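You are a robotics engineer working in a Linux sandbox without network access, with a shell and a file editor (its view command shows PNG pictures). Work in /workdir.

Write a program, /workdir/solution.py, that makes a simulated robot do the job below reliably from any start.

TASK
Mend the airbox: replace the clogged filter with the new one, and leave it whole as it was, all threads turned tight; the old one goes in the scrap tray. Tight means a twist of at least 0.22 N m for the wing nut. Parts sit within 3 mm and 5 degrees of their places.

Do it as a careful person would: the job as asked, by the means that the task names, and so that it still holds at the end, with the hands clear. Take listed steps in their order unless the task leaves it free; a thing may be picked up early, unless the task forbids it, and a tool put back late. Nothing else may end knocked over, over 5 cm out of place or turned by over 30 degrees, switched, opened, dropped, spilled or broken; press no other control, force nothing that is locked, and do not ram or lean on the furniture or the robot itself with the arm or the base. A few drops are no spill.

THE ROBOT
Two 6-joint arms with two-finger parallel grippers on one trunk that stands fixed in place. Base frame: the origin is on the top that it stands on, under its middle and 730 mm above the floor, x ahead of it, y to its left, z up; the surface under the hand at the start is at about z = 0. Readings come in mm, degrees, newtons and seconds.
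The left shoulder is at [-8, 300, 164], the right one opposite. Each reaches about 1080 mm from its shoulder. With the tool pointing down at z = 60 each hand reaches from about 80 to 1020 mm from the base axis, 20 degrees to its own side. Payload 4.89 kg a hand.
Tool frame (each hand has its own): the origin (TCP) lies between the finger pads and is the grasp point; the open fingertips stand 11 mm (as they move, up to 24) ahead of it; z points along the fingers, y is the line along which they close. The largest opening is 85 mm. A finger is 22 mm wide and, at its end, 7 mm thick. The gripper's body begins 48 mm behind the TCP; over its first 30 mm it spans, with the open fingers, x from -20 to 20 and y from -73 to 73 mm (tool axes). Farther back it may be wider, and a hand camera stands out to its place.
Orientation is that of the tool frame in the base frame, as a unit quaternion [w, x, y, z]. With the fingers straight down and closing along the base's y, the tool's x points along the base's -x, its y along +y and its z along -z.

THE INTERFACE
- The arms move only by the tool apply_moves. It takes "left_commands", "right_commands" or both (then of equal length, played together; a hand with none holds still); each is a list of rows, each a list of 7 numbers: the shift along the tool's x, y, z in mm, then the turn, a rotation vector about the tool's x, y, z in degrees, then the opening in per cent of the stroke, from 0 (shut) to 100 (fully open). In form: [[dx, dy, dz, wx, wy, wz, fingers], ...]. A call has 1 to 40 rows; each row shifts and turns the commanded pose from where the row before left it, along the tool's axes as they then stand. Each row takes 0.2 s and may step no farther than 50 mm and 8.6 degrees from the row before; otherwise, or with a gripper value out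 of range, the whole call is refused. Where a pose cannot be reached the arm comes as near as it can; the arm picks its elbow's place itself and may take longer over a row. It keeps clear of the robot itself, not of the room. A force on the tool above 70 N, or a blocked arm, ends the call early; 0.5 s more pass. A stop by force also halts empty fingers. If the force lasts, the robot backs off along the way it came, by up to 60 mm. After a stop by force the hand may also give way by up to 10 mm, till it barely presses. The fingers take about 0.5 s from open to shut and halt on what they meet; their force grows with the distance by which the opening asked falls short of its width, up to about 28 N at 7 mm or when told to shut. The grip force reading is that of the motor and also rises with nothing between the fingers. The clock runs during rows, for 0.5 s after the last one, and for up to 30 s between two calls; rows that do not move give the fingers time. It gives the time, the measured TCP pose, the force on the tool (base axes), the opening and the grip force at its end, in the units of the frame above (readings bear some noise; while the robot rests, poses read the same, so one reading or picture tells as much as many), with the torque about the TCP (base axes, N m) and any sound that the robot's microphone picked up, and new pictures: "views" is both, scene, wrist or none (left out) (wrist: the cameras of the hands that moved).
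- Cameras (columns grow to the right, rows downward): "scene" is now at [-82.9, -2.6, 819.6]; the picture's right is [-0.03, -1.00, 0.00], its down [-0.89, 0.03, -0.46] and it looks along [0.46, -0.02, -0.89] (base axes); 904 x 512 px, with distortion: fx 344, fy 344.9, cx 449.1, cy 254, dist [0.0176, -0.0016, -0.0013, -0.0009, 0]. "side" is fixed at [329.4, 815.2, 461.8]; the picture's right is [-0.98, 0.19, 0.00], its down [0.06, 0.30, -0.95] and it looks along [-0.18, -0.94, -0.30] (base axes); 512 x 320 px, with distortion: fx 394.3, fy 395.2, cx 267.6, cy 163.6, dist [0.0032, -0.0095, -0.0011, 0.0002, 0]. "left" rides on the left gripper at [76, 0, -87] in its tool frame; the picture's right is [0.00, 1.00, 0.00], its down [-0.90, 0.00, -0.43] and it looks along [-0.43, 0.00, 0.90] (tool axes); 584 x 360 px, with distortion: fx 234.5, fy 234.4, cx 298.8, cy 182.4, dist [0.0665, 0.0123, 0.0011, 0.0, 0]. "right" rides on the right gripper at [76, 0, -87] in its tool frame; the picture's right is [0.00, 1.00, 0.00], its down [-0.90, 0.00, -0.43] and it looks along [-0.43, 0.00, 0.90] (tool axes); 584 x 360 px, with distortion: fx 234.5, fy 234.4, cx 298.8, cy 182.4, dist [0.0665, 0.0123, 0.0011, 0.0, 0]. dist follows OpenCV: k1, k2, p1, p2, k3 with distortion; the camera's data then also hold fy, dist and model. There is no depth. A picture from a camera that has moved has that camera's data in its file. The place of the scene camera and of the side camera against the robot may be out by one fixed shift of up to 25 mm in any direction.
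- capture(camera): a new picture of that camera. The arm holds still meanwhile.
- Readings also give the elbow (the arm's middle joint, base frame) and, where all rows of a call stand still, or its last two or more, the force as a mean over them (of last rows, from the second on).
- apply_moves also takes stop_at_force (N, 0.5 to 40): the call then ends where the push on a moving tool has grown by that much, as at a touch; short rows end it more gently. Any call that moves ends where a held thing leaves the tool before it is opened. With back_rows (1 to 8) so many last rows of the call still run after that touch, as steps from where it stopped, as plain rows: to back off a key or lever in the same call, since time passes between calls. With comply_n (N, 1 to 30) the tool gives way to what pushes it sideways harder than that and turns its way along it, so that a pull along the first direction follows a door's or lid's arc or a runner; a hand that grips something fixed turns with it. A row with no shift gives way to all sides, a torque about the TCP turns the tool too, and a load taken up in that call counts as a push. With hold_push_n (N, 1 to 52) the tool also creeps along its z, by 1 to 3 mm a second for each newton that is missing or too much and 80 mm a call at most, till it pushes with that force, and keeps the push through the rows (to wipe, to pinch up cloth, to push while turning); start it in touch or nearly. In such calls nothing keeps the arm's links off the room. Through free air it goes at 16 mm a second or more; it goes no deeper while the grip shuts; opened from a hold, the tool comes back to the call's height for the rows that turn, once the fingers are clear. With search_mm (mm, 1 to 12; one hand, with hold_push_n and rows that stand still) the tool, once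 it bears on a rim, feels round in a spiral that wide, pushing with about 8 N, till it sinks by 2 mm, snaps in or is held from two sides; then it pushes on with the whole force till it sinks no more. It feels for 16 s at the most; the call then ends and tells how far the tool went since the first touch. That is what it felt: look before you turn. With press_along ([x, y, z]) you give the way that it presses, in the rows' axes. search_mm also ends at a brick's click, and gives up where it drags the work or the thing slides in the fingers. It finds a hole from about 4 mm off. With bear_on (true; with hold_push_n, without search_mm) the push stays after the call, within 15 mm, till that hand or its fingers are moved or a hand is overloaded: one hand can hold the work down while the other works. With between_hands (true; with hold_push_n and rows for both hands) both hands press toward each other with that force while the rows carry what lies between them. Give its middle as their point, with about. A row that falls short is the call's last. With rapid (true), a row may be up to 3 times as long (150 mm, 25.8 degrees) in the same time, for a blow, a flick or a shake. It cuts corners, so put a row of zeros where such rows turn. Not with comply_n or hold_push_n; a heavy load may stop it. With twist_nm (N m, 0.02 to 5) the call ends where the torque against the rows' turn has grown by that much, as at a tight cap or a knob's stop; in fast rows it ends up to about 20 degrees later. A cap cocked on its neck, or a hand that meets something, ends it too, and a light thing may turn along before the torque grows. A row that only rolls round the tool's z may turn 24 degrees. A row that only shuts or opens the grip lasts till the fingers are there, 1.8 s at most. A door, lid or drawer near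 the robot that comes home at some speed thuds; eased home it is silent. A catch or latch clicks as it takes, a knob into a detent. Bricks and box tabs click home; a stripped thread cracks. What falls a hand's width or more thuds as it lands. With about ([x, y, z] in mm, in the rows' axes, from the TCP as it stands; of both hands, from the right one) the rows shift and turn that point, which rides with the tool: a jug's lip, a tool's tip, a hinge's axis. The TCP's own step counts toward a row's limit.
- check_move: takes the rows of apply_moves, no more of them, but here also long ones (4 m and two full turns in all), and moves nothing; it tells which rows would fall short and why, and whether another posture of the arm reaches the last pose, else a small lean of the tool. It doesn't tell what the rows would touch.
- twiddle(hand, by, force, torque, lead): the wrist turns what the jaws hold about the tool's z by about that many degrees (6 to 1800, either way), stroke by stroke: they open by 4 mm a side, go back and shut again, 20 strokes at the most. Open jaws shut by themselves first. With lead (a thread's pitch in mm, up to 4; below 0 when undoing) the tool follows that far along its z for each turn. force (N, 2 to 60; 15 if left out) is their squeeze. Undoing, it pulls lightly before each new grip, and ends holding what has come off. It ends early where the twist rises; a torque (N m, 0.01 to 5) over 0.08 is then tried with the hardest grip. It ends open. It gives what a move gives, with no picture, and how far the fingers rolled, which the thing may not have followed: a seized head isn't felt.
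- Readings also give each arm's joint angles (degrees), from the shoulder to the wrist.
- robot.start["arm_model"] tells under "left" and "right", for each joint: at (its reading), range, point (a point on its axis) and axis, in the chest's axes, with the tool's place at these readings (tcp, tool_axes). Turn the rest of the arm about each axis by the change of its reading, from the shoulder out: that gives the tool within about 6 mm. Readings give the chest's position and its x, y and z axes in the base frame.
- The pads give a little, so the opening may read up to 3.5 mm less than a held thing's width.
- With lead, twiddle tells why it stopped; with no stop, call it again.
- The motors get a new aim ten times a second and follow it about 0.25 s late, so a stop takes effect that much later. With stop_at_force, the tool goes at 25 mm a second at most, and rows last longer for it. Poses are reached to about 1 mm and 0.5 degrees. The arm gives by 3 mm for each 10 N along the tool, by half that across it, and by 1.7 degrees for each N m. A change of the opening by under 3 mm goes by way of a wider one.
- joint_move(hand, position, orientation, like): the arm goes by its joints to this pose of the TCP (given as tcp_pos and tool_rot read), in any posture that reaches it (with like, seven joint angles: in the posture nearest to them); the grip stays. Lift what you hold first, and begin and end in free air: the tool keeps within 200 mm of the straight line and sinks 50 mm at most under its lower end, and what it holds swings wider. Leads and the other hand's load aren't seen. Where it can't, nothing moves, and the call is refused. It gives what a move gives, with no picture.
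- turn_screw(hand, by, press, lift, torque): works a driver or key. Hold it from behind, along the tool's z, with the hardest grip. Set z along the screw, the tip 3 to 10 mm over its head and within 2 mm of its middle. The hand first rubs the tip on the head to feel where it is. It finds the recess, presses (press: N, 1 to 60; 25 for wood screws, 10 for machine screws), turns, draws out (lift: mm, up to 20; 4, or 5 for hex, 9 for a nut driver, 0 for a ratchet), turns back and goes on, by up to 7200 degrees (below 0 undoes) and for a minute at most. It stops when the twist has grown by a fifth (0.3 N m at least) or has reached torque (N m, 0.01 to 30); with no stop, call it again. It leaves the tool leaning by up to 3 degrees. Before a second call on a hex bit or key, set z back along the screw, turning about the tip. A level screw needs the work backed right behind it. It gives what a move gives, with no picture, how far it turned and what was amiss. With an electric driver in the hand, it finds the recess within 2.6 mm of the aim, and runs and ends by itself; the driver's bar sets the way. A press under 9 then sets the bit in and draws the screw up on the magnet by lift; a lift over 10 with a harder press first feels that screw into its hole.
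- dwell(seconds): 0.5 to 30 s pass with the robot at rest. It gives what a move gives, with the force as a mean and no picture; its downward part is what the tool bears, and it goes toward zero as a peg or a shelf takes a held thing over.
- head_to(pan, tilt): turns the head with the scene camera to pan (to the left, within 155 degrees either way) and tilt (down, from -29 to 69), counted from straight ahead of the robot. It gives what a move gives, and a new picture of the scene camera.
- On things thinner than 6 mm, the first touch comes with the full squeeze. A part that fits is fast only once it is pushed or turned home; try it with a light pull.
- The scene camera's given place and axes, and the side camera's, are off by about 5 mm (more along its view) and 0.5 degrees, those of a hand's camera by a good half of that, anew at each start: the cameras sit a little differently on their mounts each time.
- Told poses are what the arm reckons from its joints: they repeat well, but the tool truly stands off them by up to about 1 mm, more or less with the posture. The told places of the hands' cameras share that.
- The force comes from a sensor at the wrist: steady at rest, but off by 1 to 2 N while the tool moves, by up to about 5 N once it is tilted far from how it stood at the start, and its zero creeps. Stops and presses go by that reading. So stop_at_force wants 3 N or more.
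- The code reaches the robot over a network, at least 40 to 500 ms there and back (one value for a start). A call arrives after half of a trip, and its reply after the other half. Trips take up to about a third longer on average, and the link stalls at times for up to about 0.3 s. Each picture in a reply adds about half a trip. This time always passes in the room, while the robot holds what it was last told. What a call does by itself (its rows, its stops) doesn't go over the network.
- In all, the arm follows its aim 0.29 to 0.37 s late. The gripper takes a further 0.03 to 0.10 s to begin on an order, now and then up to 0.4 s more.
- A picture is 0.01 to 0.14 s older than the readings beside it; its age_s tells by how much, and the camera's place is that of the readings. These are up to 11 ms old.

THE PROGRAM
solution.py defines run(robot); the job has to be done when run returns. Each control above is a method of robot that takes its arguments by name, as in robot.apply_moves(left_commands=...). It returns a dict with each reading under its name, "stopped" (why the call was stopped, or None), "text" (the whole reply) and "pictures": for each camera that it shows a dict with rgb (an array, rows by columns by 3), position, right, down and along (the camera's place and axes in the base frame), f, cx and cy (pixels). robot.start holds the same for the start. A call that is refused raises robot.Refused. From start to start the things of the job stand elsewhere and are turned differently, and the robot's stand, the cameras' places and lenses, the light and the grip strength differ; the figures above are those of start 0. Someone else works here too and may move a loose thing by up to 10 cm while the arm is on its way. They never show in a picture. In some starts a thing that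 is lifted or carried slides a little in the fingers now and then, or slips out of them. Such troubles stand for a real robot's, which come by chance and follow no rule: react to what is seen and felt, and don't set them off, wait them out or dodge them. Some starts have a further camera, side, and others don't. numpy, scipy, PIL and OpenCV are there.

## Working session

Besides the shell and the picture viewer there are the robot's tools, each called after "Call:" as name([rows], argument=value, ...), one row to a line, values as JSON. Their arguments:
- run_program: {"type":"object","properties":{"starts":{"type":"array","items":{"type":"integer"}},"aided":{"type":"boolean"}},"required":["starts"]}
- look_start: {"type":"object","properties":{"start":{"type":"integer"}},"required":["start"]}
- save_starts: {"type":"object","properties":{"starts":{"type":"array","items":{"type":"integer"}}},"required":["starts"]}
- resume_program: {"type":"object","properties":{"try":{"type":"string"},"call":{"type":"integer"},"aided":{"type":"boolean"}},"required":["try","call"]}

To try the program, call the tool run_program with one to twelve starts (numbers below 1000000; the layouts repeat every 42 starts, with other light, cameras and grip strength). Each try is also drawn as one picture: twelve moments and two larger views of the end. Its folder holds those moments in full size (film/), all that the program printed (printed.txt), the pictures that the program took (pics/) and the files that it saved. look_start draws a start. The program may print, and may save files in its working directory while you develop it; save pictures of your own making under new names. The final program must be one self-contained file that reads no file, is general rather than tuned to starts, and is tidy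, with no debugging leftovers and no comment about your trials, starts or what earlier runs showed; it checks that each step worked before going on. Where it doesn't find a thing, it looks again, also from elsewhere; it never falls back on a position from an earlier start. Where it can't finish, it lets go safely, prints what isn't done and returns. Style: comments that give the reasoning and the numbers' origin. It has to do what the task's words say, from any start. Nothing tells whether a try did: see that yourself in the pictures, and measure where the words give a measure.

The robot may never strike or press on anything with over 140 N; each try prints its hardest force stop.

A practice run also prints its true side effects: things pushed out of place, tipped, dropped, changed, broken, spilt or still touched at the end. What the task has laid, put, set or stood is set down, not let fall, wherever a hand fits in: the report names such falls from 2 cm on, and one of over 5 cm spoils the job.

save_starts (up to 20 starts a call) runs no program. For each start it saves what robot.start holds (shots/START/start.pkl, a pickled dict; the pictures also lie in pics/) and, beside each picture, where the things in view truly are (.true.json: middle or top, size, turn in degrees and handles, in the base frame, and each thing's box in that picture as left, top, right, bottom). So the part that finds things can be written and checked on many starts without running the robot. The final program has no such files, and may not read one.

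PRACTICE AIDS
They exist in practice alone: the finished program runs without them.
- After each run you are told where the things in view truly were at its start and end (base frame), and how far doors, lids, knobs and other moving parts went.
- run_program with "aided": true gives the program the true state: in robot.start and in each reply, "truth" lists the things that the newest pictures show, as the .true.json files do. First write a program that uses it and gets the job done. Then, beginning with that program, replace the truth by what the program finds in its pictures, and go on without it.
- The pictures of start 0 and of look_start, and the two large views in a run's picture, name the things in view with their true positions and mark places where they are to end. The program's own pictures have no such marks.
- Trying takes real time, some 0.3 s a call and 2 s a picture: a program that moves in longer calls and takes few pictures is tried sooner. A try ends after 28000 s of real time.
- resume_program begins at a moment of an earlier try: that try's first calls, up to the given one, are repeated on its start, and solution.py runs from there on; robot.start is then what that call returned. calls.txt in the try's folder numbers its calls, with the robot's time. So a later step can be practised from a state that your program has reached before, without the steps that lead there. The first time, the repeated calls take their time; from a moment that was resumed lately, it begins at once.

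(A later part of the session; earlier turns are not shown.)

```bash
cd /workdir && sed -n 1,300p src/f_job.py
```

```text
# ---------------------------------------------------------------------------- the job

HOVER = 55.0                       # from this far back the hand looks at a part before it takes it
OVER_STUD = STUD_TOP + 22          # a part may hang 12 mm lower than it did and still pass over it
AROUND_WINGS = 2 * NUT_R + 9        # the opening at which the fingers can swing round the nut
SLANT = 63.0                       # the most that the hand leans from the vertical
STANDING = upright((0, 0))
SEEN = 0.3                         # the least certainty of one close view: a good one gives 0.5 to 1.2
TIGHT = 0.42                       # N m: about twice the 0.22 asked, as the reading is good to 0.05


class Job:
    def __init__(self, robot):
        self.arms = [Arm(robot, side) for side in MIRROR]
        self.arm = self.idle = None
        self.eyes = Eyes(robot, self.arms)
        self.parts = self.nut, self.cover, self.old, self.new = new_parts()
        self.stud = self.tray = self.leaflet = self.table = None
        self.grip = None           # the held part's pose in the tool frame
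        self.cover_yaw = 0.0
        self.rear = None           # the x behind which the elbow must not swing

    def steps(self):
        return [("find the airbox and the tray", self.survey),
                ("take the wing nut off", lambda: self.bring(self.nut, self.set_aside)),
                ("take the cover off", lambda: self.bring(self.cover, self.set_aside)),
                ("put the clogged filter in the tray", lambda: self.bring(self.old, self.scrap)),
                ("fit the new filter", lambda: self.bring(self.new, self.fit)),
                ("fit the cover", lambda: self.bring(self.cover, self.fit)),
                ("screw the wing nut on tight", lambda: self.bring(self.nut, self.screw_on))]

    # ---- the room

    def obstacles(self, *without):
        found = [balls(MAST), self.idle.as_obstacle(), lambda P: P[:, 0] - self.rear]
        if "airbox" not in without:        # bracket, dish and stud; the bracket gets room all round
            found += [drum(upright(self.stud), *size) for size in ((78, 72), (48, 84), (3, STUD_TOP))]
        found += [part.obstacle() for part in self.parts if part.pose and part not in without]
        if "tray" not in without:
            found.append(box(self.tray, TRAY_SIZE))
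        if self.leaflet:
            found.append(lectern(self.leaflet))
        return found

    def on_stud(self, part):
        return apart(part.pose.p, self.stud) < 12 and part.pose.p[2] > part.seat_z - 6

    def stack(self):
        return [part for part in self.parts if part.pose and self.on_stud(part)]

    def over_stud(self, z, roll):
        return rolled_to(self.arm.side, at_height(self.stud, z), -UP, roll)

    def free_spots(self, part, radii, toward):
        """Places on the table round the airbox: those with room, far from its edges and near `toward` first."""
        spots = np.array([at_height(self.stud, 0) + r * level(h) for r in radii for h in range(0, 360, 10)])
        feet = [drum(upright(foot), 170, 200) for foot in SHOULDER.values()]
        plate = drum(upright(self.stud), 100, 8)
        free = np.min([obstacle(spots + 10 * UP) for obstacle in [*self.obstacles(), plate, *feet]], axis=0)
        inland = np.minimum(spots[:, :2] - self.table[0], self.table[1] - spots[:, :2]).min(axis=1)
        merit = (np.minimum(free - part.radius, 60) + 0.4 * np.minimum(inland, 200)
                 - 0.15 * np.linalg.norm(spots - at_height(toward, 0), axis=1))
        usable = (inland > part.radius + 20) & (spots[:, 0] > 90)     # the cameras see little behind the shoulders
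        return spots[usable][np.argsort(-merit[usable])]

    def survey(self):
        """Both hands look round from over the table; then one arm makes way and the other finds the stud."""
        eyes = self.eyes
        for x, rolls in ((340, (-100, 80)), (320, (160, -20)), (440, (-100, 80))):
            for arm in sorted(self.arms, key=lambda arm: abs(arm.aim.p[1])):
                others = [balls(MAST)] + [other.as_obstacle() for other in self.arms if other is not arm]
                m = MIRROR[arm.side]
                for roll in rolls:
                    arm.travel(rolled_to(arm.side, np.array([x, -230 * m, 480]), -UP, roll * m), others)
                    eyes.overview.append(eyes.look(arm))
            airbox = eyes.find_standing(self.cover.shape, SEAT_Z, 0.5)
            self.tray = eyes.find_standing(tray_shape(), 0.0, 1.0, range(0, 180, 45))
            if airbox and self.tray:
                break
        else:
            raise Trouble("they are nowhere to be seen")
        self.stud, self.leaflet = airbox.p, eyes.find_leaflet()
        self.stack_up(0.0)
        self.arm, self.idle = self.arms if self.tray.p[1] > self.stud[1] else self.arms[::-1]
        self.limit_backswing()
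        heading = posture(self.idle.side, self.idle.aim).heading
        self.idle.travel(self.idle.folded(heading), [balls(MAST), self.arm.as_obstacle()])
        self.make_way()
        views = self.look_twice(self.stud, 300) + self.look_twice(self.stud, 215)
        if not views:
            raise Trouble("the airbox is out of reach")
        nut = eyes.find_stud(self.cover, self.nut, views)
        self.stud, self.cover_yaw = nut.p, heading_of(nut.R[:, 0])
        self.stack_up(self.cover_yaw)
        eyes.overview += views
        self.leaflet, self.table = self.leaflet or eyes.find_leaflet(), eyes.find_table()
        self.new.pose = eyes.find_standing(self.new.shape, 0.0, 0.5)

    def limit_backswing(self):
        """A wall or post may stand unseen behind the robot, so the elbow gets only the room that it needs.

        It swings farthest back over the tray; leaning the hand outward there saves 60 mm.
        """
        side = self.arm.side
        leant = pointing_down(heading_of(self.tray.p - SHOULDER[side]), self.old.lean)
        chain = base_balls(side, posture(side, Pose(at_height(self.tray.p, 130), leant)))
        self.rear = min((chain[:, 0] - chain[:, 3]).min(), -150) - ROOM - 8     # the shoulder itself needs 150

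    def stack_up(self, yaw):
        for part in (self.nut, self.cover, self.old):
            part.pose = upright(self.stud, part.seat_z, yaw)

    def make_way(self, part=None):
        """Turn the folded arm outward, no farther than the airbox and this part need."""
        idle, sense = self.idle, MIRROR[self.idle.side]
        start = posture(idle.side, idle.aim).heading
        airbox = [drum(upright(self.stud), 135, 330), drum(upright(self.stud), 85, 600)]

        def merit(heading):
            room = idle.clearance(idle.folded(heading), airbox, 0.0) - 4
            if part:
                room = min([room] + [m for m, *_ in self.grasps(part, [idle.as_obstacle(idle.folded(heading))])[:1]])
            return min(room, ROOM + 6) - 0.02 * abs(heading - start)
        best = max([start, *(sense * np.arange(0, -151, -15.0))], key=merit)
        if best != start:
            idle.follow([idle.folded(h) for h in np.linspace(start, best, int(abs(best - start) / 6) + 2)[1:]])

    # ---- looking for a part

    def look_twice(self, xy, height):
        """Two views from over a place, at opposite rolls and as near as there is room for; or none."""
        arm, obstacles = self.arm, self.obstacles()
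        arm.opening = STROKE
        offsets = sorted((aside + rise * UP for aside in ASIDE for rise in np.arange(0, CEILING - height, 40)),
                         key=lambda offset: np.linalg.norm(offset * [1.5, 1.5, 1]))
        pairs = ([rolled_to(arm.side, at_height(xy, height) + offset, -UP, r)
                  for r in sorted((roll, roll - 180), key=lambda r: abs(r - arm.roll))]
                 for offset, roll in product(offsets, (90, 45, 135, 10)))
        roomy = (pair for pair in pairs if all(arm.clearance(pose, obstacles) > ROOM / 2 for pose in pair))
        for pair in islice(roomy, 6):
            views = [self.eyes.look(arm) for pose in pair if arm.try_travel(pose, obstacles)]
            if len(views) == 2:
                return views
        return []

    def look_closely(self, part, pose):
        """Check a part's rough pose from near by, and keep the exact one. True if it is there."""
        middle = pose.p + pose.R @ part.shape.middle
        part.pose = pose
        views, part.pose = self.look_twice(middle, middle[2] + part.radius + 60), None
        if not views:
            return False
        sure, pose = self.eyes.find_fallen(part, views, grid(middle, part.radius, part.radius / 4), self.stud)
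        if sure < 2 * SEEN:
            return False
        if part is not self.nut:
            pose = squared_up(pose, self.cover_yaw)
        if tilt_of(pose) < 10:             # then it stands, and most likely on the stud or on the table
            middle, z = pose.p + pose.R @ part.shape.middle, pose.p[2]
            threaded = apart(middle, self.stud) < 5 and z > part.seat_z - 6
            pose = upright(self.stud if threaded else middle, z * (z > 2.5), heading_of(pose.R[:, 0]))
        part.pose = pose
        return True

    def search(self, part, last_seen):
        """Look for a lost part: where it was last seen, then all round the airbox and the tray."""
        ring = [self.stud + r * level(h) for r, step in ((150, 90), (330, 45)) for h in range(0, 360, step)]
        refuted = []
        for station in [last_seen, self.tray.p, *(spot for spot in ring if spot[0] > 0)]:
            views = self.look_twice(station, 250)
            for _ in range(2 if views else 0):
                places = grid(station, 200, part.shape.size / 6)
                for wrong in refuted:
                    places = places[np.hypot(*(places - wrong)[:, :2].T) > part.radius]
                sure, pose = self.eyes.find_fallen(part, views, places, self.stud)
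                if sure < 0.7 * SEEN:
                    break
                if self.look_closely(part, pose):
                    return
                refuted.append(pose.p + pose.R @ part.shape.middle)
        raise Trouble("it is nowhere to be seen")

    def has_moved(self, part):
        """Look whether the part is where it is thought to be."""
        before, on_stud = part.pose, self.on_stud(part)
        sure, pose = self.eyes.find_again(part, self.eyes.look(self.arm), on_stud)
        if sure < SEEN:
            raise Trouble("it is no longer there")
        shift = pose.p - before.p + (pose.R - before.R) @ part.shape.middle
        swing = angle_between(pose.R, before.R)
        # One view places a part to 1.5 mm, but the nut, or a height on the stud, only to 3.5 mm.
        if np.linalg.norm(shift) < (3.5 if on_stud or part is self.nut else 2.0) and swing < 8:
            return False
        part.pose = pose
        if part is self.nut and not self.look_closely(part, pose):
            raise Trouble("it is no longer there")
        return True

    # ---- taking and carrying

    def bring(self, part, finish):
        """Take the part and finish with it; if that goes wrong, see where it is now and begin anew."""
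        last_seen = self.stud
        for _ in range(12):
            if part.pose is None:
                self.search(part, last_seen)
            try:
                self.take(part)
                return finish(part)
            except Trouble as trouble:
                print(f"{part.name}: {trouble}")
                last_seen = self.let_go(part)
        raise Trouble(f"the {part.name} could not be handled")

    def let_go(self, part):
        """Get the hand empty and clear; what it still holds is set down. Tells where the part was last."""
        arm = self.arm
        if self.grip and arm.width > EMPTY:
            with suppress(Trouble):
                self.lift(part)
                self.set_aside(part)
                return part.pose.p
        if self.grip and arm.width > EMPTY:
            with suppress(Trouble):
                arm.feel(raised(arm.aim, -arm.aim.p[2]), 2.0)
        last_seen = (part.pose or arm.aim).p
        self.hold(part, None)
        arm.set_fingers(min(STROKE, arm.width + 22))
        if arm.aim.p[2] < 230:
            arm.follow(arm.line(backed_off(arm.aim, HOVER), 5.0), stop_at_force=8.0)
        return last_seen

    def grasps(self, part, obstacles):
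        """(merit, pinch, tool pose), the best first: with room, little lean and a slack wrist."""
        arm, fallen, found = self.arm, tilt_of(part.pose) > 8, []
        for pinch in part.pinches:
            for yaw, lean in product(pinch.yaws, range(-120, 121, 15) if fallen else range(-24, 25, 12)):
                tool = compose(part.pose, pinch_pose(pinch, yaw, lean))
                joints, slant = posture(arm.side, tool), 180 - tilt_of(tool)
                if joints and slant < SLANT and abs(tool.R[2, 1]) < 0.3 + 0.4 * (part.pose.p[2] > 70):
                    cost = 0.02 * abs(joints.roll) + 0.3 * max(abs(lean), slant) + 20 * part.pinches.index(pinch)
                    if fallen:             # with other leans, wrist or camera would meet the table as it is stood up
                        cost += 30 * (not -60 <= lean <= 30)
                    elif part.lean is not None:
                        cost += 3 * abs(lean - part.lean)
                    found.append((cost, pinch, tool))
        ranked = []
        for cost, pinch, tool in sorted(found, key=lambda item: item[0]):
            if sum(merit > ROOM + 8 - cost for merit, *_ in ranked) >= 4:
                break
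            room = min(arm.clearance(backed_off(tool, d), obstacles, pinch.width + 24) for d in (0, HOVER))
            # A fallen part may lean on something, and the model's balls are some 6 mm larger than the hand.
            ranked.append((min(room, ROOM + 8) - cost - 1000 * (room < -6 * fallen), pinch, tool))
        return sorted(ranked, key=lambda item: -item[0])

    def take(self, part):
        if part is self.nut and self.on_stud(part) and tilt_of(part.pose) < 10:
            return self.unscrew()
        arm = self.arm
        for _ in range(8):
            self.make_way(part)
            stack = self.stack() if self.on_stud(part) else []
            for merit, pinch, tool in self.grasps(part, self.obstacles(part, *stack))[:8]:
                arm.opening = min(STROKE, pinch.width + 24)
                if merit > -500 and arm.try_travel(backed_off(tool, HOVER), self.obstacles(), [tool, raised(tool, 40)]):
                    break
            else:
                raise Trouble("there is no way to it")
            if not stack and self.has_moved(part):
                continue
            arm.settle(backed_off(tool, 32))
            if arm.feel(tool, 4.0, 5.0):
                raise Trouble("the fingers met something on their way down")
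            if not stack and self.has_moved(part):
                arm.shift(backed_off(arm.aim, HOVER))
                continue
            arm.settle(tool)
            self.close_on(part, pinch)
            self.lift(part)
            return self.regard(part)
        raise Trouble("it does not keep still")

    def close_on(self, part, pinch):
        arm = self.arm
        place = compose(inverse(arm.pose), part.pose).p * [1, 0, 1]     # the pads centre it between them
        grip = Pose(place, arm.aim.R.T @ part.pose.R)
        arm.set_fingers(0.0)
        if abs(arm.width - pinch.width) > 4.0:
            raise Trouble(f"the fingers shut to {arm.width} mm instead of {pinch.width}")
        if self.on_stud(part):             # aim where the stud has drawn the hand, so that it does not bind
            arm.shift(Pose(at_height(arm.pose.p, arm.aim.p[2]), arm.aim.R))
        self.hold(part, grip)

    def hold(self, part, grip):
        """Note how the part is held, or with None that it is not."""
        self.grip, part.pose = grip, None
        self.arm.load = carried(grip, part.outline()) if grip else np.zeros((0, 4))
```

```bash
cd /workdir && sed -n 300,600p src/f_job.py
```

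```text
    def lift(self, part):
        """Raise the held part straight up, off the stud if it is over it."""
        foot = self.held_at().p
        rise = (OVER_STUD if apart(foot, self.stud) < part.radius + 10 else 40) - foot[2]
        if self.arm.feel(raised(self.arm.aim, max(rise, 15.0)), 5.0, 8.0):
            raise Trouble("it is caught")

    def regard(self, part):
        """See how the part sits in the fingers: it may slide at any time. They hide most of the nut."""
        if part is not self.nut:
            sure, grip = self.eyes.in_hand(part, self.eyes.look(self.arm), self.grip)
            if sure > SEEN:
                self.hold(part, grip)

    def tool_for(self, place):
        """The tool pose that has the held part at this place."""
        return compose(place, inverse(self.grip))

    def held_at(self):
        return compose(self.arm.pose, self.grip)

    def placings(self, xy, heights, obstacles, rest=STANDING, wanted=None):
        """(merit, pose) for the held part at rest at xy, the best first. The hand needs room at all heights."""
        ranked = []
        for yaw in np.arange(0, 360, 30) + (wanted or 0):
            places = [compose(upright(xy, z, yaw), rest) for z in heights]
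            tools = [self.tool_for(place) for place in places]
            room = min(self.arm.clearance(tool, obstacles, self.arm.width + 22) for tool in tools)
            if room > 0 and 180 - tilt_of(tools[0]) < SLANT + 5:
                turning = abs(posture(self.arm.side, tools[0]).roll - self.arm.roll)
                ranked.append((min(room, ROOM + 8) - 0.02 * turning + 10 * (yaw == wanted), places[0]))
        return sorted(ranked, key=lambda item: -item[0])

    def carry(self, part, place, over):
        """Carry the held part to `over` mm above a place. False if there is no way there and down.

        It could drop and roll, so it is high only between the stud and a free spot beside the airbox.
        """
        arm, goal, obstacles = self.arm, raised(place, over), self.obstacles()
        low, high = sorted((arm.aim, self.tool_for(goal)), key=lambda tool: tool.p[2])
        if high.p[2] - low.p[2] > 100:
            lead = at_height(high.R @ self.grip.p, 0)
            for spot in self.free_spots(part, [part.radius + 102], low.p):
                foot, top = (Pose(at_height(spot, z) - lead, high.R) for z in (low.p[2] + 5, high.p[2]))
                if (all(arm.clearance(tool, obstacles) > ROOM for tool in (foot, between(foot, top, 0.5), top))
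                        and any(arm.routes(low, foot, obstacles, foot.p[2] + 30)) and arm.try_travel(foot, obstacles)):
                    self.regard(part)
                    break
        return arm.try_travel(self.tool_for(goal), obstacles, [self.tool_for(raised(place, -10.0))])

    # ---- putting down

    def stand(self, part, place):
        """Set the held part down at `place`, over which it hangs."""
        arm = self.arm
        self.regard(part)
        arm.shift(self.tool_for(raised(place, 18.0)))
        if not arm.feel(self.tool_for(raised(place, -8.0)), 1.0):
            raise Trouble("nothing is under it")
        self.release(part, Pose(at_height(self.held_at().p, place.p[2]), place.R))

    def release(self, part, pose):
        arm = self.arm
        self.hold(part, None)
        part.pose = pose
        arm.set_fingers(min(STROKE, arm.width + 22))
        arm.shift(backed_off(arm.aim, HOVER))

    def set_aside(self, part):
        """Stand it on free table near the airbox; if its grip does not allow that, lay it there."""
        obstacles, spots = self.obstacles(), self.free_spots(part, range(170, 311, 20), self.stud)
        if part is self.nut and self.on_stud(self.cover) and self.old in self.stack():
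            spots = sorted(spots, key=lambda spot: apart(spot, spots[0]) < 130)        # the best is kept for the cover
        R = min((turn(self.grip.R[1], angle) for angle in (90, -90)), key=lambda R: R[2] @ self.grip.R[2])
        lying = Pose(part.shape.rest_height(R) * UP - R @ part.shape.middle, R)
        for rest, spot in product((STANDING, lying), spots[:50]):
            for merit, place in self.placings(spot, (0, 45), obstacles, rest)[:1]:
                if merit > ROOM and self.carry(part, place, 35.0):
                    self.stand(part, place)
                    self.has_moved(part)
                    return
        raise Trouble("there is no free place for it")

    def scrap(self, part):
        """Stand it in the tray, a little off the middle if that gives the arm more room."""
        spots = [self.tray.p] + [self.tray.p + 24 * level(h) for h in range(0, 360, 45)]
        options = [(merit - 0.1 * apart(spot, self.tray.p), place) for spot in spots
                   for merit, place in self.placings(spot, (TRAY_FLOOR, 50), self.obstacles("tray"))[:2]]
        for _, place in sorted(options, key=lambda option: -option[0]):
            if self.carry(part, place, 44.0):
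                self.stand(part, place)
                if self.has_moved(part) and apart(part.pose.p, self.tray.p) > 35:
                    raise Trouble("it is not in the tray")
                return
        raise Trouble("the tray is out of reach")

    # ---- the stud

    def fit(self, part):
        """Lower filter or cover over the stud, whose tip has to find a hole with 1 mm of play."""
        arm, meets = self.arm, STUD_TOP - part.roof
        if self.grip.R[2, 2] > -0.87:          # held more than 30 degrees askew
            raise Trouble("it needs a better grip")
        options = self.placings(self.stud, (part.seat_z, OVER_STUD), self.obstacles("airbox", *self.stack()),
                                wanted=self.cover_yaw if part is self.cover else None)
        for _, seat in options:
            if self.carry(part, seat, OVER_STUD - part.seat_z):
                break
        else:
            raise Trouble("it cannot be brought over the stud as it is held")

        def at(z, along=0.0, across=0.0):
            """The part's hole on the stud's axis, and its foot swung so far along and across the pads."""
            R = turn(arm.aim.R[:, 1] * along - arm.aim.R[:, 0] * across, math.degrees(1 / part.roof)) @ seat.R
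            return self.tool_for(Pose(at_height(self.stud, z + part.roof) - part.roof * R[:, 2], R))
        for _ in range(4):
            blocked = arm.feel(at(meets + 14), 4.0, 4.0)
            self.regard(part)
            arm.settle(at(self.held_at().p[2] + 10 if blocked else meets + 8))
            if blocked:
                continue
            if not arm.feel(at(meets - 5), 0.5):
                break
            arm.follow([], rest=10, hold_push_n=4, search_mm=4, press_along=(-UP @ arm.aim.R).tolist())
            self.regard(part)
            if self.held_at().p[2] < meets - 4:
                break
        else:
            raise Trouble("the stud does not find its hole")
        # The foot has 1 mm of play too, round the dish's boss or within its rim, which are 6 mm high.
        for swing in ((0, 0), (1.5, 0), (-1.5, 0), (0, 1.5), (0, -1.5), (3, 0), (-3, 0)):
            if any(swing):
                arm.shift(at(part.seat_z + 9, *swing), rest=1)
            arm.feel(at(part.seat_z - 8, *swing), 1.2)
            self.regard(part)
            if self.held_at().p[2] < part.seat_z + 3:
                break
        else:
            raise Trouble("it does not go down on its seat")
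        self.release(part, seat)
        if self.has_moved(part):
            raise Trouble("it is not on its seat")

    def shut_on_hub(self):
        arm, width = self.arm, self.nut.pinches[0].width
        arm.set_fingers(0.0)
        if abs(arm.width - width) > 2.5:
            raise Trouble(f"the fingers shut to {arm.width} mm instead of {width}")

    def grip_anew(self, z, roll):
        """Swing the open fingers back round the nut and shut them again."""
        arm = self.arm
        arm.set_fingers(AROUND_WINGS)
        arm.spin(roll - arm.roll)
        arm.settle(self.over_stud(z, roll))
        self.shut_on_hub()

    def is_on_thread(self):
        """Pull 2.5 mm, which is some 5 N if the nut holds; a free nut comes along."""
        arm, before = self.arm, self.arm.pose.p[2]
        arm.shift(raised(arm.aim, 2.5), rest=3)
        held = arm.pose.p[2] - before < 0.9
        if held:
            arm.shift(raised(arm.aim, -2.0))
        return held

    def unscrew(self):
        """Undo the nut in half turns and lift it off. The hand's turning also shows the stud's axis."""
        arm, nut = self.arm, self.nut
        pinch = pinch_pose(nut.pinches[0], 0, 0)
        z = min(max(nut.pose.p[2], COVER_TOP), STUD_TOP) + pinch.p[2]
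        roll = wrap(posture(arm.side, compose(nut.pose, pinch)).roll + 80, 180) - 80
        arm.opening = AROUND_WINGS
        arm.travel(self.over_stud(z + 30, roll), self.obstacles())
        arm.settle(self.over_stud(z + 25, roll))
        if arm.feel(self.over_stud(z, roll), 4.0, 5.0):
            raise Trouble("the fingers met something on their way down")
        arm.settle(self.over_stud(z, roll))
        self.shut_on_hub()
        middles = []
        for stroke in range(16):           # the stud stands out by 5 turns
            start = arm.pose.p
            arm.spin(90 - arm.roll, rest=3)
            if stroke:
                middles.append((start + arm.pose.p) / 2)
                self.stud = np.mean(middles[-5:], axis=0)
            if not self.is_on_thread():
                arm.spin(75, rise=1.5)     # the thread's last turn still hooks it till then
                if not arm.feel(raised(arm.aim, 10), 1.0, 4.0):
                    break
                arm.spin(-75)
            z = min(z + PITCH / 2, STUD_TOP + pinch.p[2])
            self.grip_anew(z, -90)
        else:
            raise Trouble("it does not come off")
        for part in self.stack():
            part.pose = Pose(at_height(self.stud, part.pose.p[2]), part.pose.R)
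        self.hold(nut, inverse(pinch))
        arm.shift(raised(arm.aim, 16))

    def screw_on(self, nut):
        """Start the nut on the thread, run it down in half turns and tighten it."""
        arm, hub = self.arm, nut.pinches[0]
        reach = pinch_pose(hub, 0, 0).p[2]

        def at(z, astray=0.0):
            """The hand upright and wound up for a stroke, with the nut's foot on the stud's axis."""
            over = self.over_stud(z, 90)
            return Pose(over.p - over.R @ (self.grip.p + [astray, 0, 0]), over.R)
        if self.grip.R[2, 2] > -0.99 or abs(arm.width - hub.width) > 2.5:
            raise Trouble("it needs a better grip")
        if not self.carry(nut, compose(at(STUD_TOP), self.grip), 28.0):
            raise Trouble("it cannot be brought over the stud")
        # The stud draws it in from 1.5 mm off. Along the pads it may have slid farther than that.
        for astray in (0.0, 1.8, -1.8):
            arm.spin(90 - arm.roll)
            if abs(arm.width - hub.width) > 2.5:
                raise Trouble("it needs a better grip")
            arm.settle(at(STUD_TOP + 8, astray))
            if not arm.feel(at(STUD_TOP - 6, astray), 0.3):
                raise Trouble("it missed the stud")
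            arm.shift(raised(arm.aim, -0.7))   # 2 N, to keep it on the thread's start
            arm.spin(-180, rest=3)
            if self.is_on_thread():
                break
            arm.shift(raised(arm.aim, 6))
        else:
            raise Trouble("it does not take the thread")
        self.hold(nut, None)
        for stroke in range(1, 16):
            self.grip_anew(max(STUD_TOP - PITCH / 2 * (stroke + 1), COVER_TOP) + reach, 90)
            slack = arm.twist
            if not arm.spin(-180, step=15, twist_nm=0.12):
                break
        if stroke < 7:                         # of the 9 that bring it down on the cover
            raise Trouble("it binds before it is down")
        # The twist rises by 0.016 N m a degree.
        while arm.twist - slack < TIGHT and arm.roll > 6 - ROLL_LIMIT:
            arm.spin(-5, rest=3)
        if arm.twist - slack < TIGHT:
            raise Trouble("it does not get tight")
        arm.set_fingers(AROUND_WINGS)
        arm.shift(raised(arm.aim, 100))
        nut.pose = upright(self.stud, nut.seat_z)


def run(robot):
    job = Job(robot)
    steps = job.steps()
    for index, (_, step) in enumerate(steps):
        try:
            step()
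        except Trouble as trouble:
            print(f"Stopped: {trouble}. Not done: " + "; ".join(name for name, _ in steps[index:]))
            return
    print("The airbox is mended.")
```

```bash
cd /workdir && cat dev.py dev_drop.py build.py ed.py vt.py lg.py mont.py; ls runs | tail -40
```

```text
import pickle,builtins,sys,functools,traceback
np.set_printoptions(precision=1,suppress=True,linewidth=200)
OUT=open('out.txt','w');LOG=[];JOB=[None]
def print(*a):
    builtins.print(*a,file=OUT,flush=True)
    if not str(a[0]).startswith('  '): builtins.print(*a)
def _f(x):
    if isinstance(x,Pose): return f"{np.round(x.p,1)}/y{heading_of(x.R[:,0]):.0f}/t{tilt_of(x):.0f}"
    if isinstance(x,Part): return x.name
    if isinstance(x,(float,np.floating)): return f"{x:.2f}"
    if isinstance(x,tuple): return '('+', '.join(_f(y) for y in x)+')'
    if isinstance(x,(list,View,Shape,range)) or callable(x): return '.'
    if isinstance(x,np.ndarray) and x.size>3: return '.'
    return str(x)
def _trace(cls,*names):
    for name in names:
        def make(fn,name):
            def w(self,*a,**k):
                r='RAISED'
                try: r=fn(self,*a,**k);return r
                finally:
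                    j=JOB[0];arm=j and (j.arm or j.arms[0])
                    print('  ',arm and arm.reply['t'],f'#{len(LOG)-1}',name,*[_f(x) for x in a],'->',_f(r),'' if cls is Eyes or not arm else f"@{_f(arm.pose)} w{arm.width} r{arm.roll:.0f} F{arm.force} T{arm.twist}")
            return w
        setattr(cls,name,make(getattr(cls,name),name))
_view=Eyes.view
def view(self,arm,picture):
    v=_view(self,arm,picture);f=sys._getframe(1)
    tags=[]
    while f and f.f_code.co_name!='run':
        n=f.f_code.co_name
        if n[0] not in '<_' and n not in('w','look','bring'): tags.append(n+(' '+f.f_locals['part'].name if isinstance(f.f_locals.get('part'),Part) else ''))
        f=f.f_back
    links=np.vstack([MAST]+[base_balls(e.side,posture(e.side,e.aim)) for e in self.arms])
    LOG.append(('/'.join(tags[:3]) or 'start',dict(pictures={arm.side:picture},truth=TRUTH[0]),dict(side=arm.side,p=v.tool.p,R=v.tool.R,w=arm.width,t=arm.reply['t'],links=links,page=self.page,offset=v.offset)))
    return v
Eyes.view=view;TRUTH=[None]
_trace(Eyes,'find_standing','find_stud','find_fallen','find_again','in_hand')
_trace(Job,'take','close_on','lift','carry','stand','look_closely','is_on_thread','let_go','screw_on','fit','search','make_way')
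_follow=Arm.follow
def follow(self,path,rest=0,**o):
    N[0]+=1
    try: return _follow(self,path,rest,**o)
    finally:
        if 'search_mm' in o: print('   SPIRAL',self.reply['text'][:300].replace('\n',' | '))
        elif self.reply.get('stopped') or 'sound' in self.reply['text']: print('   stop',self.reply['t'],_f(self.pose),(self.reply['stopped'] or '')[:90],[l for l in self.reply['text'].split('\n') if 'sound' in l])
Arm.follow=follow
_settle=Arm.settle;SET=[]
def settle(self,goal,*a):
    t=self.reply['t'];n=N[0];_settle(self,goal,*a);SET.append((N[0]-n,*(self.pose.p-goal.p),angle_between(self.pose.R,goal.R)))
Arm.settle=settle;N=[0]
_init=Job.__init__
def init(self,robot): _init(self,robot);JOB[0]=self
Job.__init__=init
run_job=run
class Spy:
    def __init__(s,r): s.r=r
    def __getattr__(s,k): return getattr(s.r,k)
    def capture(s,**k): r=s.r.capture(**k);TRUTH[0]=r.get('truth');return r
def run(robot):
    try: run_job(Spy(robot))
    except SystemExit: pass
    except Exception: print(traceback.format_exc())
    finally:
        if JOB[0]: print('   offsets',JOB[0].eyes.offsets,'stud',JOB[0].stud)
        pickle.dump(LOG,open('log.pkl','wb'));pickle.dump(SET,open('set.pkl','wb'))
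# forced drops: PLAN = list of part names
import random
def drop(self, part):
    rnd=self.rnd;arm=self.arm
    for _ in range(200):
        spot=at_height(self.stud,0)+rnd.uniform(110,300)*level(rnd.uniform(0,360))
        if min(*(spot[:2]-self.table[0]),*(self.table[1]-spot[:2]))<(170 if part is not self.nut else 110): continue
        h=rnd.uniform(*HEIGHT);tilt=rnd.uniform(*TILT)
        place=Pose(at_height(spot,h+part.radius),turn(level(rnd.uniform(0,360)),tilt)@turn(UP,rnd.uniform(0,360)))
        tool=self.tool_for(place)
        if 180-tilt_of(tool)<60 and arm.clearance(tool,self.obstacles(),85)>8 and arm.try_travel(tool,self.obstacles()): break
    print('  DROP',part.name,_f(place))
    self.hold(part,None);arm.set_fingers(85);arm.follow([],rest=10)
    self.search(part,spot)
    print('DROPPED',part.name,'found',_f(part.pose))
def restore(self,part):
    n=N[0]
    for _ in range(4):
        self.bring(part,self.set_aside)
        if tilt_of(part.pose)<8: break
    print('RESTORED',part.name,_f(part.pose),'calls',N[0]-n)
_steps=Job.steps
def steps(self):
    s=_steps(self);out=s[:FIRST]
    self.rnd=random.Random(int(abs(self.arms[0].pose.p.sum()+self.arms[1].pose.p.sum())*10)+int(self.eyes.overview[0].picture['rgb'].sum()))
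    def one(k):
        part=self.parts[k]
        self.bring(part,lambda p:drop(self,p));restore(self,part)
    return out+[('drop',lambda k=k:one(k)) for k in PLAN]
Job.steps=steps
import sys,glob
parts=sorted(glob.glob('src/[a-y]*_*.py'))
s=''.join(open(p).read() for p in parts)
for extra in sys.argv[1:]: s+='\n\n'+open(extra).read()
open('solution.py','w').write(s)
def sub(path,a,b):
    s=open(path).read();assert s.count(a)==1,(path,s.count(a),a);open(path,'w').write(s.replace(a,b))
def cut(path,a,b,new):
    "replace from a up to (not incl.) b"
    s=open(path).read();i=s.index(a);j=s.index(b,i+1) if b else len(s);open(path,'w').write(s[:i]+new+s[j:])
h='src/a_head.py';g='src/b_geom.py';c='src/c_arm.py';sh='src/d0_shapes.py';d='src/d_parts.py';e='src/e_eyes.py';f='src/f_job.py'
import glob,numpy as np,cv2,pickle,time,sys
src=''.join(open(p).read() for p in sorted(glob.glob('src/[a-e]*_*.py')))
exec(compile(src,'all','exec'))
from lg import load
from mont import mont
np.set_printoptions(precision=2,suppress=True,linewidth=200)
TN={'wing nut':'wing nut','cover':'airbox cover','clogged filter':'clogged filter','new filter':'new filter'}
def page_of(L):
    for e in L:
        t=truth_of(e,'leaflet')
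        if t: P=upright(t['centre'],0,t['yaw']);s=SH['leaflet'];return [P.p+(s.middle+1.03*(s.edges-s.middle))@P.R.T]
    return []
def view_of(e,offset=None,other=None,page=[]):
    tag,r,a=e
    links=[MAST]+[base_balls(x['side'],posture(x['side'],Pose(x['p'],x['R']))) for x in (a,other) if x]
    return View(r['pictures'][a['side']],Pose(a['p'],a['R']),a['w'],np.zeros(3) if offset is None else offset,a.get('links',np.vstack(links)),a.get('page',page))
def survey_views(L):
    st={e[2]['side']:e[2] for e in L[:2]};V=[]
    for e in L:
        st[e[2]['side']]=e[2];V.append(view_of(e,None,[x for k,x in st.items() if k!=e[2]['side']][0]))
    return V
def truth_of(e,name):
    for t in e[1]['truth']:
        if t['name']==TN.get(name,name) and ('centre' in t or name=='scrap tray'): return t
def tpose(t):
    if 'top' in t: return upright(t['top'],0,t['yaw'])
    return upright(t['centre'],t['centre'][2]-t['size'][2]/2,t['yaw'])
def draw(v,shape,pose,zoom=3,pad=1.3,col=(0,255,0),size=None):
    im=np.clip(255*(v.picture['rgb']/255.)**.7,0,255).astype('u1')
    mid=pose.p+pose.R@shape.middle;u0,v0=v.project(mid[None]);h=size or max(12,shape.size*.5*pad*1.3*234/max(((mid-v.position)@v.axes[:,2]),30));z=160/h*zoom/3
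    M=np.float32([[z,0,-(u0[0]-h)*z],[0,z,-(v0[0]-h)*z]]);n=int(2*h*z)
    out=cv2.warpAffine(im,M,(n,n),flags=cv2.INTER_CUBIC)
    E,a,b,w=v.contour(shape,pose);u,t=v.project(pose.p+E@pose.R.T)
    for x,y,k in zip(u,t,w):
        if k>0: cv2.circle(out,(int(round((x-u0[0]+h)*z*4)),int(round((y-v0[0]+h)*z*4))),3,col,-1,cv2.LINE_AA,2)
    return out
SH={'cover':cover_shape(),'new filter':filter_shape(ORANGE,YELLOW),'clogged filter':filter_shape(BROWN,BLACK),'scrap tray':tray_shape(),'leaflet':leaflet_shape(),'wing nut':nut_shape()}
PARTS={p.name:p for p in new_parts()};EY=Eyes.__new__(Eyes)
import pickle,sys,glob,numpy as np
from mont import mont
def load(d): return pickle.load(open(d+'/log.pkl','rb'))
if __name__=='__main__':
    L=load(sys.argv[1]);tags=sys.argv[4].split(',') if len(sys.argv)>4 else None
    ims=[];lab=[]
    for tag,r,a in L:
        if tags and not any(t in tag for t in tags): continue
        for k,p in r['pictures'].items(): ims.append(p['rgb']);lab.append(tag)
    mont(ims,'v/a.png',int(sys.argv[2]),int(sys.argv[3]),lab)
import sys
from PIL import Image, ImageDraw
def mont(files,out,cols,w=None,labels=None):
    ims=[Image.open(f).convert('RGB') if isinstance(f,str) else Image.fromarray(f) if hasattr(f,"shape") else f for f in files]
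    if w: ims=[i.resize((w,int(i.height*w/i.width)),Image.LANCZOS) for i in ims]
    W=max(i.width for i in ims);H=max(i.height for i in ims)
    rows=(len(ims)+cols-1)//cols
    M=Image.new('RGB',(W*cols,H*rows))
    for k,i in enumerate(ims):
        M.paste(i,((k%cols)*W,(k//cols)*H))
        ImageDraw.Draw(M).text(((k%cols)*W+3,(k//cols)*H+3),labels[k] if labels else (files[k][-34:] if isinstance(files[k],str) else str(k)),fill=(255,255,0))
    M.save(out)
if __name__=='__main__':
    mont(sys.argv[4:],sys.argv[1],int(sys.argv[2]),int(sys.argv[3]) or None)
031_start21
031_start23
031_start27
031_start28
031_start37
031_start38
031_start39
031_start4
031_start6
032_start1
032_start17
032_start3
033_start1
033_start13
033_start16
033_start20
033_start23
033_start27
033_start37
033_start38
033_start4
033_start6
033_start8
033_start9
034_start16
034_start23
034_start27
034_start46
034_start47
034_start49
034_start52
034_start53
034_start59
034_start70
034_start79
034_start81
035_start17
035_start2
035_start3
035_start7
```

```bash
cd /workdir && cat runs/035_start7/out.txt | cut -c1-220 | head -120
```

```text
   13.6 #5 find_standing . 78.00 0.50 -> [ 133.2 -101.5   78. ]/y0/t0 
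   13.6 #5 find_standing . 0.00 1.00 . -> [144.  228.4   0. ]/y90/t0 
   13.6 #5 find_standing . 0.00 1.40 . -> [476.6 -33.2   0. ]/y-79/t0 
   13.6 #5 make_way -> None @[340.3 229.9 480.1]/y89/t180 w85.1 r-80 F[-0.6  0.2  0.1] T0.01
   67.5 #9 find_stud cover wing nut . -> [ 130.4 -100.2  164. ]/y90/t0 
   67.5 #9 find_standing . 0.00 0.50 -> [ 288.1 -201.5    0. ]/y0/t0 
   67.5 #9 make_way new filter -> None @[ 132.5 -101.5  215.2]/y23/t180 w85.1 r-90 F[-0.2  0.1 -0.1] T-0.01
   76.4 #10 find_again new filter . False -> (1.20, [ 288.4 -202.1    0. ]/y0/t0) 
   86.8 #11 find_again new filter . False -> (1.10, [ 288.7 -201.9    0. ]/y0/t0) 
   91.3 #11 close_on new filter (., 56.00, 36.00, 9.00) -> None @[ 288.  -201.5   56. ]/y120/t180 w53.6 r-2 F[-0.7  0.6  2. ] T-0.03
   93.9 #11 lift new filter -> None @[ 288.4 -201.4   95.2]/y120/t180 w53.6 r-2 F[-0.2 -0.1 -0.9] T-0.01
   93.9 #12 in_hand new filter . [-0.4 -0.  55.7]/y120/t180 -> (0.98, [-0.3  0.  56.7]/y120/t179) 
   93.9 #12 take new filter -> None @[ 288.4 -201.4   95.2]/y120/t180 w53.6 r-2 F[-0.2 -0.1 -0.9] T-0.01
  DROP new filter [260.4 -99.8  51.7]/y25/t48
   118.5 #14 find_fallen new filter . . [ 130.4 -100.2  164. ] -> (2.00, [173.  -76.   36.2]/y84/t98) 
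   132.1 #16 find_fallen new filter . . [ 130.4 -100.2  164. ] -> (1.65, [172.7 -75.3  35.8]/y84/t98) 
   132.1 #16 look_closely new filter [173.  -76.   36.2]/y84/t98 -> True @[205.4 -79.1 159.4]/y-149/t180 w85.1 r90 F[-0.1 -0.1 -0.4] T-0.01
   132.1 #16 search new filter [260.4 -99.8   0. ] -> None @[205.4 -79.1 159.4]/y-149/t180 w85.1 r90 F[-0.1 -0.1 -0.4] T-0.01
DROPPED new filter found [172.7 -75.3  35.8]/y174/t98
   132.1 #16 make_way new filter -> None @[205.4 -79.1 159.4]/y-149/t180 w85.1 r90 F[-0.1 -0.1 -0.4] T-0.01
   146.2 #17 find_again new filter . False -> (0.76, [174.3 -76.2  35.8]/y174/t98) 
   151.6 #18 find_again new filter . False -> (0.50, [171.7 -78.7  35.8]/y177/t98) 
   154.6 #18 make_way new filter -> None @[263.  -70.2  74.3]/y-15/t139 w80.5 r-158 F[-0.8 -1.6  0.6] T-0.13
   157.0 #19 find_again new filter . False -> (0.77, [174.6 -76.7  35.8]/y175/t98) 
   157.0 #19 make_way new filter -> None @[261.9 -69.5  74.1]/y-12/t139 w80.5 r-156 F[-0.5 -0.8  0.2] T-0.09
   160.4 #20 find_again new filter . False -> (0.79, [174.4 -76.6  35.8]/y175/t98) 
   169.2 #21 find_again new filter . False -> (0.47, [171.6 -78.5  35.8]/y177/t98) 
   172.1 #21 make_way new filter -> None @[264.7 -70.9  73.3]/y-14/t140 w80.5 r-158 F[-0.8 -1.2 -0.1] T-0.09
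   174.4 #22 find_again new filter . False -> (0.68, [174.5 -76.7  35.8]/y175/t98) 
   174.4 #22 make_way new filter -> None @[260.8 -70.3  73.2]/y-12/t140 w80.5 r-156 F[-0.8 -1.2  0.4] T-0.08
   177.9 #23 find_again new filter . False -> (0.40, [173.2 -76.2  35.8]/y175/t98) 
   183.3 #24 find_again new filter . False -> (0.45, [172.4 -78.1  35.8]/y176/t98) 
   186.2 #24 make_way new filter -> None @[264.6 -71.1  73.6]/y-14/t139 w80.5 r-157 F[-0.1 -0.8  0.6] T-0.09
   188.6 #25 find_again new filter . False -> (0.77, [173.9 -76.2  35.8]/y175/t98) 
   195.7 #26 find_again new filter . False -> (0.51, [170.5 -78.4  35.8]/y176/t98) 
   200.3 #26 close_on new filter (., 56.00, 36.00, 9.00) -> None @[227.8 -80.7  31.5]/y-13/t139 w53.6 r-153 F[-0.3 -1.1  0.8] T-0.12
   202.2 #26 lift new filter -> None @[228.1 -80.8  45.8]/y-13/t139 w53.6 r-153 F[ 0.3 -0.9 -2.1] T-0.08
   202.2 #27 in_hand new filter . [-46.2  -0.   30.6]/y-28/t120 -> (0.36, [-47.5   0.   35.9]/y-27/t122) 
   202.2 #27 take new filter -> None @[228.1 -80.8  45.8]/y-13/t139 w53.6 r-153 F[ 0.3 -0.9 -2.1] T-0.08
   211.9 #27 carry new filter [275.9  22.    0. ]/y0/t0 35.00 -> True @[270.4  23.1  93.7]/y-15/t122 w52.7 r-148 F[ 1.1  1.4 -0.7] T-0.19
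   211.9 #28 in_hand new filter . [-47.5   0.   35.9]/y-27/t122 -> (0.31, [-43.5   0.   52. ]/y-22/t131) 
   220.5 #28 stand new filter [275.9  22.    0. ]/y0/t0 -> RAISED @[265.3  25.   56.2]/y-15/t131 w52.7 r-145 F[ 0.6  1.2 -0.3] T-0.16
new filter: nothing is under it
   223.8 #28 lift new filter -> None @[265.5  24.9 107.5]/y-15/t131 w52.7 r-145 F[ 0.3  1.5 -1.9] T-0.21
   225.8 #28 carry new filter [275.9  22.    0. ]/y0/t0 35.00 -> True @[265.5  24.8  99.8]/y-15/t131 w52.7 r-145 F[ 0.8  1.  -0.8] T-0.17
   225.8 #29 in_hand new filter . [-43.5   0.   52. ]/y-22/t131 -> (0.34, [-44.2   0.   53.1]/y-22/t131) 
   234.5 #29 stand new filter [275.9  22.    0. ]/y0/t0 -> RAISED @[266.   24.7  56. ]/y-15/t131 w52.7 r-145 F[ 0.6  0.8 -0.8] T-0.12
   stop 236.3 [265.7  24.4  53.1]/y-15/t131 stopped in row 4 (left hand): the force on the tool changed by as much as was asked; the c []
   241.8 #29 let_go new filter -> [265.3  24.8  53.1] @[224.7  35.3  89.6]/y-16/t131 w74.9 r-139 F[ 1.5  1.2 -1. ] T-0.2
   256.5 #31 find_fallen new filter . . [ 130.4 -100.2  164. ] -> (1.74, [296.3   7.3  28.5]/y-104/t89) 
   269.7 #33 find_fallen new filter . . [ 130.4 -100.2  164. ] -> (2.86, [296.3   7.5  27.1]/y-104/t90) 
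   269.7 #33 look_closely new filter [296.3   7.3  28.5]/y-104/t89 -> True @[264.   14.8 116.8]/y44/t180 w85.1 r-90 F[-0.3  0.1 -0.4] T0.01
   269.7 #33 search new filter [265.3  24.8  53.1] -> None @[264.   14.8 116.8]/y44/t180 w85.1 r-90 F[-0.3  0.1 -0.4] T0.01
   269.7 #33 make_way new filter -> None @[264.   14.8 116.8]/y44/t180 w85.1 r-90 F[-0.3  0.1 -0.4] T0.01
   278.2 #34 find_again new filter . False -> (0.80, [294.8   8.2  27.1]/y167/t90) 
   283.9 #35 find_again new filter . False -> (0.45, [296.7   8.5  27.1]/y168/t90) 
   295.3 #35 close_on new filter (., 56.00, 36.00, 9.00) -> None @[242.8  21.2  30.4]/y175/t147 w53.6 r40 F[ 0.8  1.1 -0.3] T-0.13
   297.0 #35 lift new filter -> None @[242.7  21.2  46.3]/y175/t147 w53.6 r40 F[ 0.1  1.2 -1.2] T-0.13
   297.0 #36 in_hand new filter . [-46.2   0.   30.4]/y28/t120 -> (0.55, [-46.9   0.   32.5]/y28/t120) 
   297.0 #36 take new filter -> None @[242.7  21.2  46.3]/y175/t147 w53.6 r40 F[ 0.1  1.2 -1.2] T-0.13
   304.1 #36 carry new filter [275.9  22.    0. ]/y-120/t0 35.00 -> True @[277.1  26.8  91.7]/y-105/t120 w53.6 r82 F[0.3 0.7 0.1] T-0.07
   304.1 #37 in_hand new filter . [-46.9   0.   32.5]/y28/t120 -> (0.49, [-46.5   0.   42.8]/y24/t127) 
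   stop 312.0 [277.6  27.7  59.3]/y-105/t127 stopped in row 24 (left hand): the force on the tool changed by as much as was asked; the  []
   316.0 #37 stand new filter [275.9  22.    0. ]/y-120/t0 -> None @[288.6  70.3  92.7]/y-105/t127 w76.3 r74 F[ 0.4 -0.1 -0.2] T-0.11
   316.0 #38 find_again new filter . False -> (0.77, [278.3  29.5   0. ]/y-120/t0) 
RESTORED new filter [278.3  29.5   0. ]/y-120/t0 calls 52
   316.0 #38 make_way new filter -> None @[288.6  70.3  92.7]/y-105/t127 w76.3 r74 F[ 0.4 -0.1 -0.2] T-0.11
   323.7 #39 find_again new filter . False -> (0.74, [278.8  29.5   0. ]/y-120/t0) 
   332.2 #40 find_again new filter . False -> (0.76, [278.8  29.8   0. ]/y-120/t0) 
   336.7 #40 close_on new filter (., 56.00, 36.00, 9.00) -> None @[278.3  29.6  55.6]/y135/t180 w55.3 r-1 F[-0.1  0.2  0.1] T0.0
   339.6 #40 lift new filter -> None @[278.5  29.5  95.7]/y135/t180 w55.3 r-1 F[-0.2  0.  -0.9] T-0.01
   339.6 #41 in_hand new filter . [-0.2 -0.  55.8]/y-105/t180 -> (0.63, [ 0.3  0.  57.3]/y-105/t180) 
   339.6 #41 take new filter -> None @[278.5  29.5  95.7]/y135/t180 w55.3 r-1 F[-0.2  0.  -0.9] T-0.01
  DROP new filter [ 211.1 -230.6   51.7]/y57/t49
   371.1 #43 find_fallen new filter . . [ 130.4 -100.2  164. ] -> (1.34, [ 213.1 -227.5    0.2]/y13/t8) 
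   385.9 #45 find_fallen new filter . . [ 130.4 -100.2  164. ] -> (1.64, [ 149.9 -245.8   -0.6]/y-19/t1) 
   385.9 #45 look_closely new filter [ 213.1 -227.5    0.2]/y13/t8 -> True @[ 252.5 -183.2  121.4]/y-149/t179 w85.1 r91 F[-0.3 -0.5 -0.5] T-0.01
   385.9 #45 search new filter [ 211.1 -230.6    0. ] -> None @[ 252.5 -183.2  121.4]/y-149/t179 w85.1 r91 F[-0.3 -0.5 -0.5] T-0.01
DROPPED new filter found [ 149.6 -245.5   -0. ]/y90/t0
   385.9 #45 make_way new filter -> None @[ 252.5 -183.2  121.4]/y-149/t179 w85.1 r91 F[-0.3 -0.5 -0.5] T-0.01
   395.3 #46 find_again new filter . False -> (0.75, [ 149.3 -245.6    0. ]/y90/t0) 
   407.4 #47 find_again new filter . False -> (0.86, [ 149.3 -245.5    0. ]/y90/t0) 
   412.2 #47 close_on new filter (., 56.00, 36.00, 9.00) -> None @[ 149.1 -245.8   55.7]/y135/t180 w55.3 r26 F[-0.5 -0.4  0.7] T-0.02
   414.9 #47 lift new filter -> None @[ 149.1 -245.1   94.5]/y135/t180 w55.3 r26 F[ 0.3 -0.2 -0.8] T0.0
   414.9 #48 in_hand new filter . [-0.4  0.  55.3]/y45/t180 -> (0.63, [-0.   0.  56.9]/y45/t179) 
   414.9 #48 take new filter -> None @[ 149.1 -245.1   94.5]/y135/t180 w55.3 r26 F[ 0.3 -0.2 -0.8] T0.0
   420.9 #48 carry new filter [275.9  22.    0. ]/y120/t0 35.00 -> True @[275.7  22.5  90.5]/y165/t180 w55.3 r29 F[-0.3 -0.4  0.3] T0.0
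   420.9 #49 in_hand new filter . [-0.   0.  56.9]/y45/t179 -> (0.65, [ 0.4  0.  57.3]/y45/t179) 
   stop 428.3 [276.2  22.6  55.8]/y165/t179 stopped in row 20 (left hand): the force on the tool changed by as much as was asked; the  []
   432.3 #49 stand new filter [275.9  22.    0. ]/y120/t0 -> None @[275.6  22.8 110.8]/y165/t179 w77.9 r29 F[-0.5 -0.5 -0.3] T0.0
   432.3 #50 find_again new filter . False -> (0.74, [276.   22.5   0. ]/y120/t0) 
RESTORED new filter [276.5  22.3   0. ]/y120/t0 calls 16
   432.3 #50 make_way new filter -> None @[275.6  22.8 110.8]/y165/t179 w77.9 r29 F[-0.5 -0.5 -0.3] T0.0
   436.4 #51 find_again new filter . False -> (0.70, [275.7  22.1   0. ]/y120/t0) 
   448.6 #52 find_again new filter . False -> (0.70, [275.9  22.3   0. ]/y120/t0) 
   453.0 #52 close_on new filter (., 56.00, 36.00, 9.00) -> None @[276.6  22.2  56.3]/y135/t180 w55.6 r-1 F[-1.   0.5  2.6] T-0.03
   455.7 #52 lift new filter -> None @[275.9  22.5  94.6]/y135/t180 w55.6 r-1 F[ 0.1  0.  -1.3] T-0.03
   455.7 #53 in_hand new filter . [ 0.1  0.  55.6]/y15/t180 -> (0.50, [ 0.9 -0.  57.4]/y15/t179) 
   455.7 #53 take new filter -> None @[275.9  22.5  94.6]/y135/t180 w55.6 r-1 F[ 0.1  0.  -1.3] T-0.03
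  DROP new filter [306.   -7.8  48.1]/y129/t54
   481.4 #55 find_fallen new filter . . [ 130.4 -100.2  164. ] -> (1.56, [310.6 -10.    1. ]/y17/t1) 
   494.8 #57 find_fallen new filter . . [ 130.4 -100.2  164. ] -> (1.25, [309.7 -11.9   0.4]/y-11/t1) 
   494.8 #57 look_closely new filter [310.6 -10.    1. ]/y17/t1 -> True @[310.2 -10.5 121.4]/y-134/t180 w85.1 r90 F[-0.4 -0.4  0.2] T-0.03
   494.8 #57 search new filter [306.   -7.8   0. ] -> None @[310.2 -10.5 121.4]/y-134/t180 w85.1 r90 F[-0.4 -0.4  0.2] T-0.03
DROPPED new filter found [309.6 -11.7   0. ]/y90/t0
   494.8 #57 make_way new filter -> None @[310.2 -10.5 121.4]/y-134/t180 w85.1 r90 F[-0.4 -0.4  0.2] T-0.03
   501.4 #58 find_again new filter . False -> (0.76, [309.7 -11.5   0. ]/y90/t0) 
   508.5 #59 find_again new filter . False -> (0.77, [309.6 -11.3   0. ]/y90/t0) 
   514.6 #59 close_on new filter (., 56.00, 36.00, 9.00) -> None @[309.3 -11.4  56. ]/y135/t180 w54.0 r-1 F[-0.1 -0.3  0. ] T0.0
   517.2 #59 lift new filter -> None @[309.3 -11.5  94.9]/y135/t180 w54.0 r-1 F[ 0.  -0.4 -1.5] T-0.04
   517.2 #60 in_hand new filter . [ 0.4 -0.  55.5]/y45/t180 -> (0.60, [ 1.  -0.  57.4]/y45/t179) 
   517.2 #60 take new filter -> None @[309.3 -11.5  94.9]/y135/t180 w54.0 r-1 F[ 0.  -0.4 -1.5] T-0.04
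   520.3 #60 carry new filter [275.9  22.    0. ]/y90/t0 35.00 -> True @[275.8  22.6  92.6]/y135/t179 w54.0 r-1 F[ 0.  -0.2 -0.5] T-0.03
   520.3 #61 in_hand new filter . [ 1.  -0.  57.4]/y45/t179 -> (0.64, [ 1.1 -0.  57.3]/y45/t179) 
   stop 528.1 [276.   21.9  56.3]/y135/t179 stopped in row 22 (left hand): the force on the tool changed by as much as was asked; the  []
   532.0 #61 stand new filter [275.9  22.    0. ]/y90/t0 -> None @[275.   22.7 111.7]/y135/t179 w76.0 r-1 F[ 0.3  0.7 -0.5] T-0.03
   532.0 #62 find_again new filter . False -> (0.71, [276.5  21.9   0. ]/y90/t0) 
RESTORED new filter [276.  22.   0.]/y90/t0 calls 13
   532.0 #62 make_way new filter -> None @[275.   22.7 111.7]/y135/t179 w76.0 r-1 F[ 0.3  0.7 -0.5] T-0.03
   534.9 #63 find_again new filter . False -> (0.65, [276.5  22.    0. ]/y90/t0) 
```

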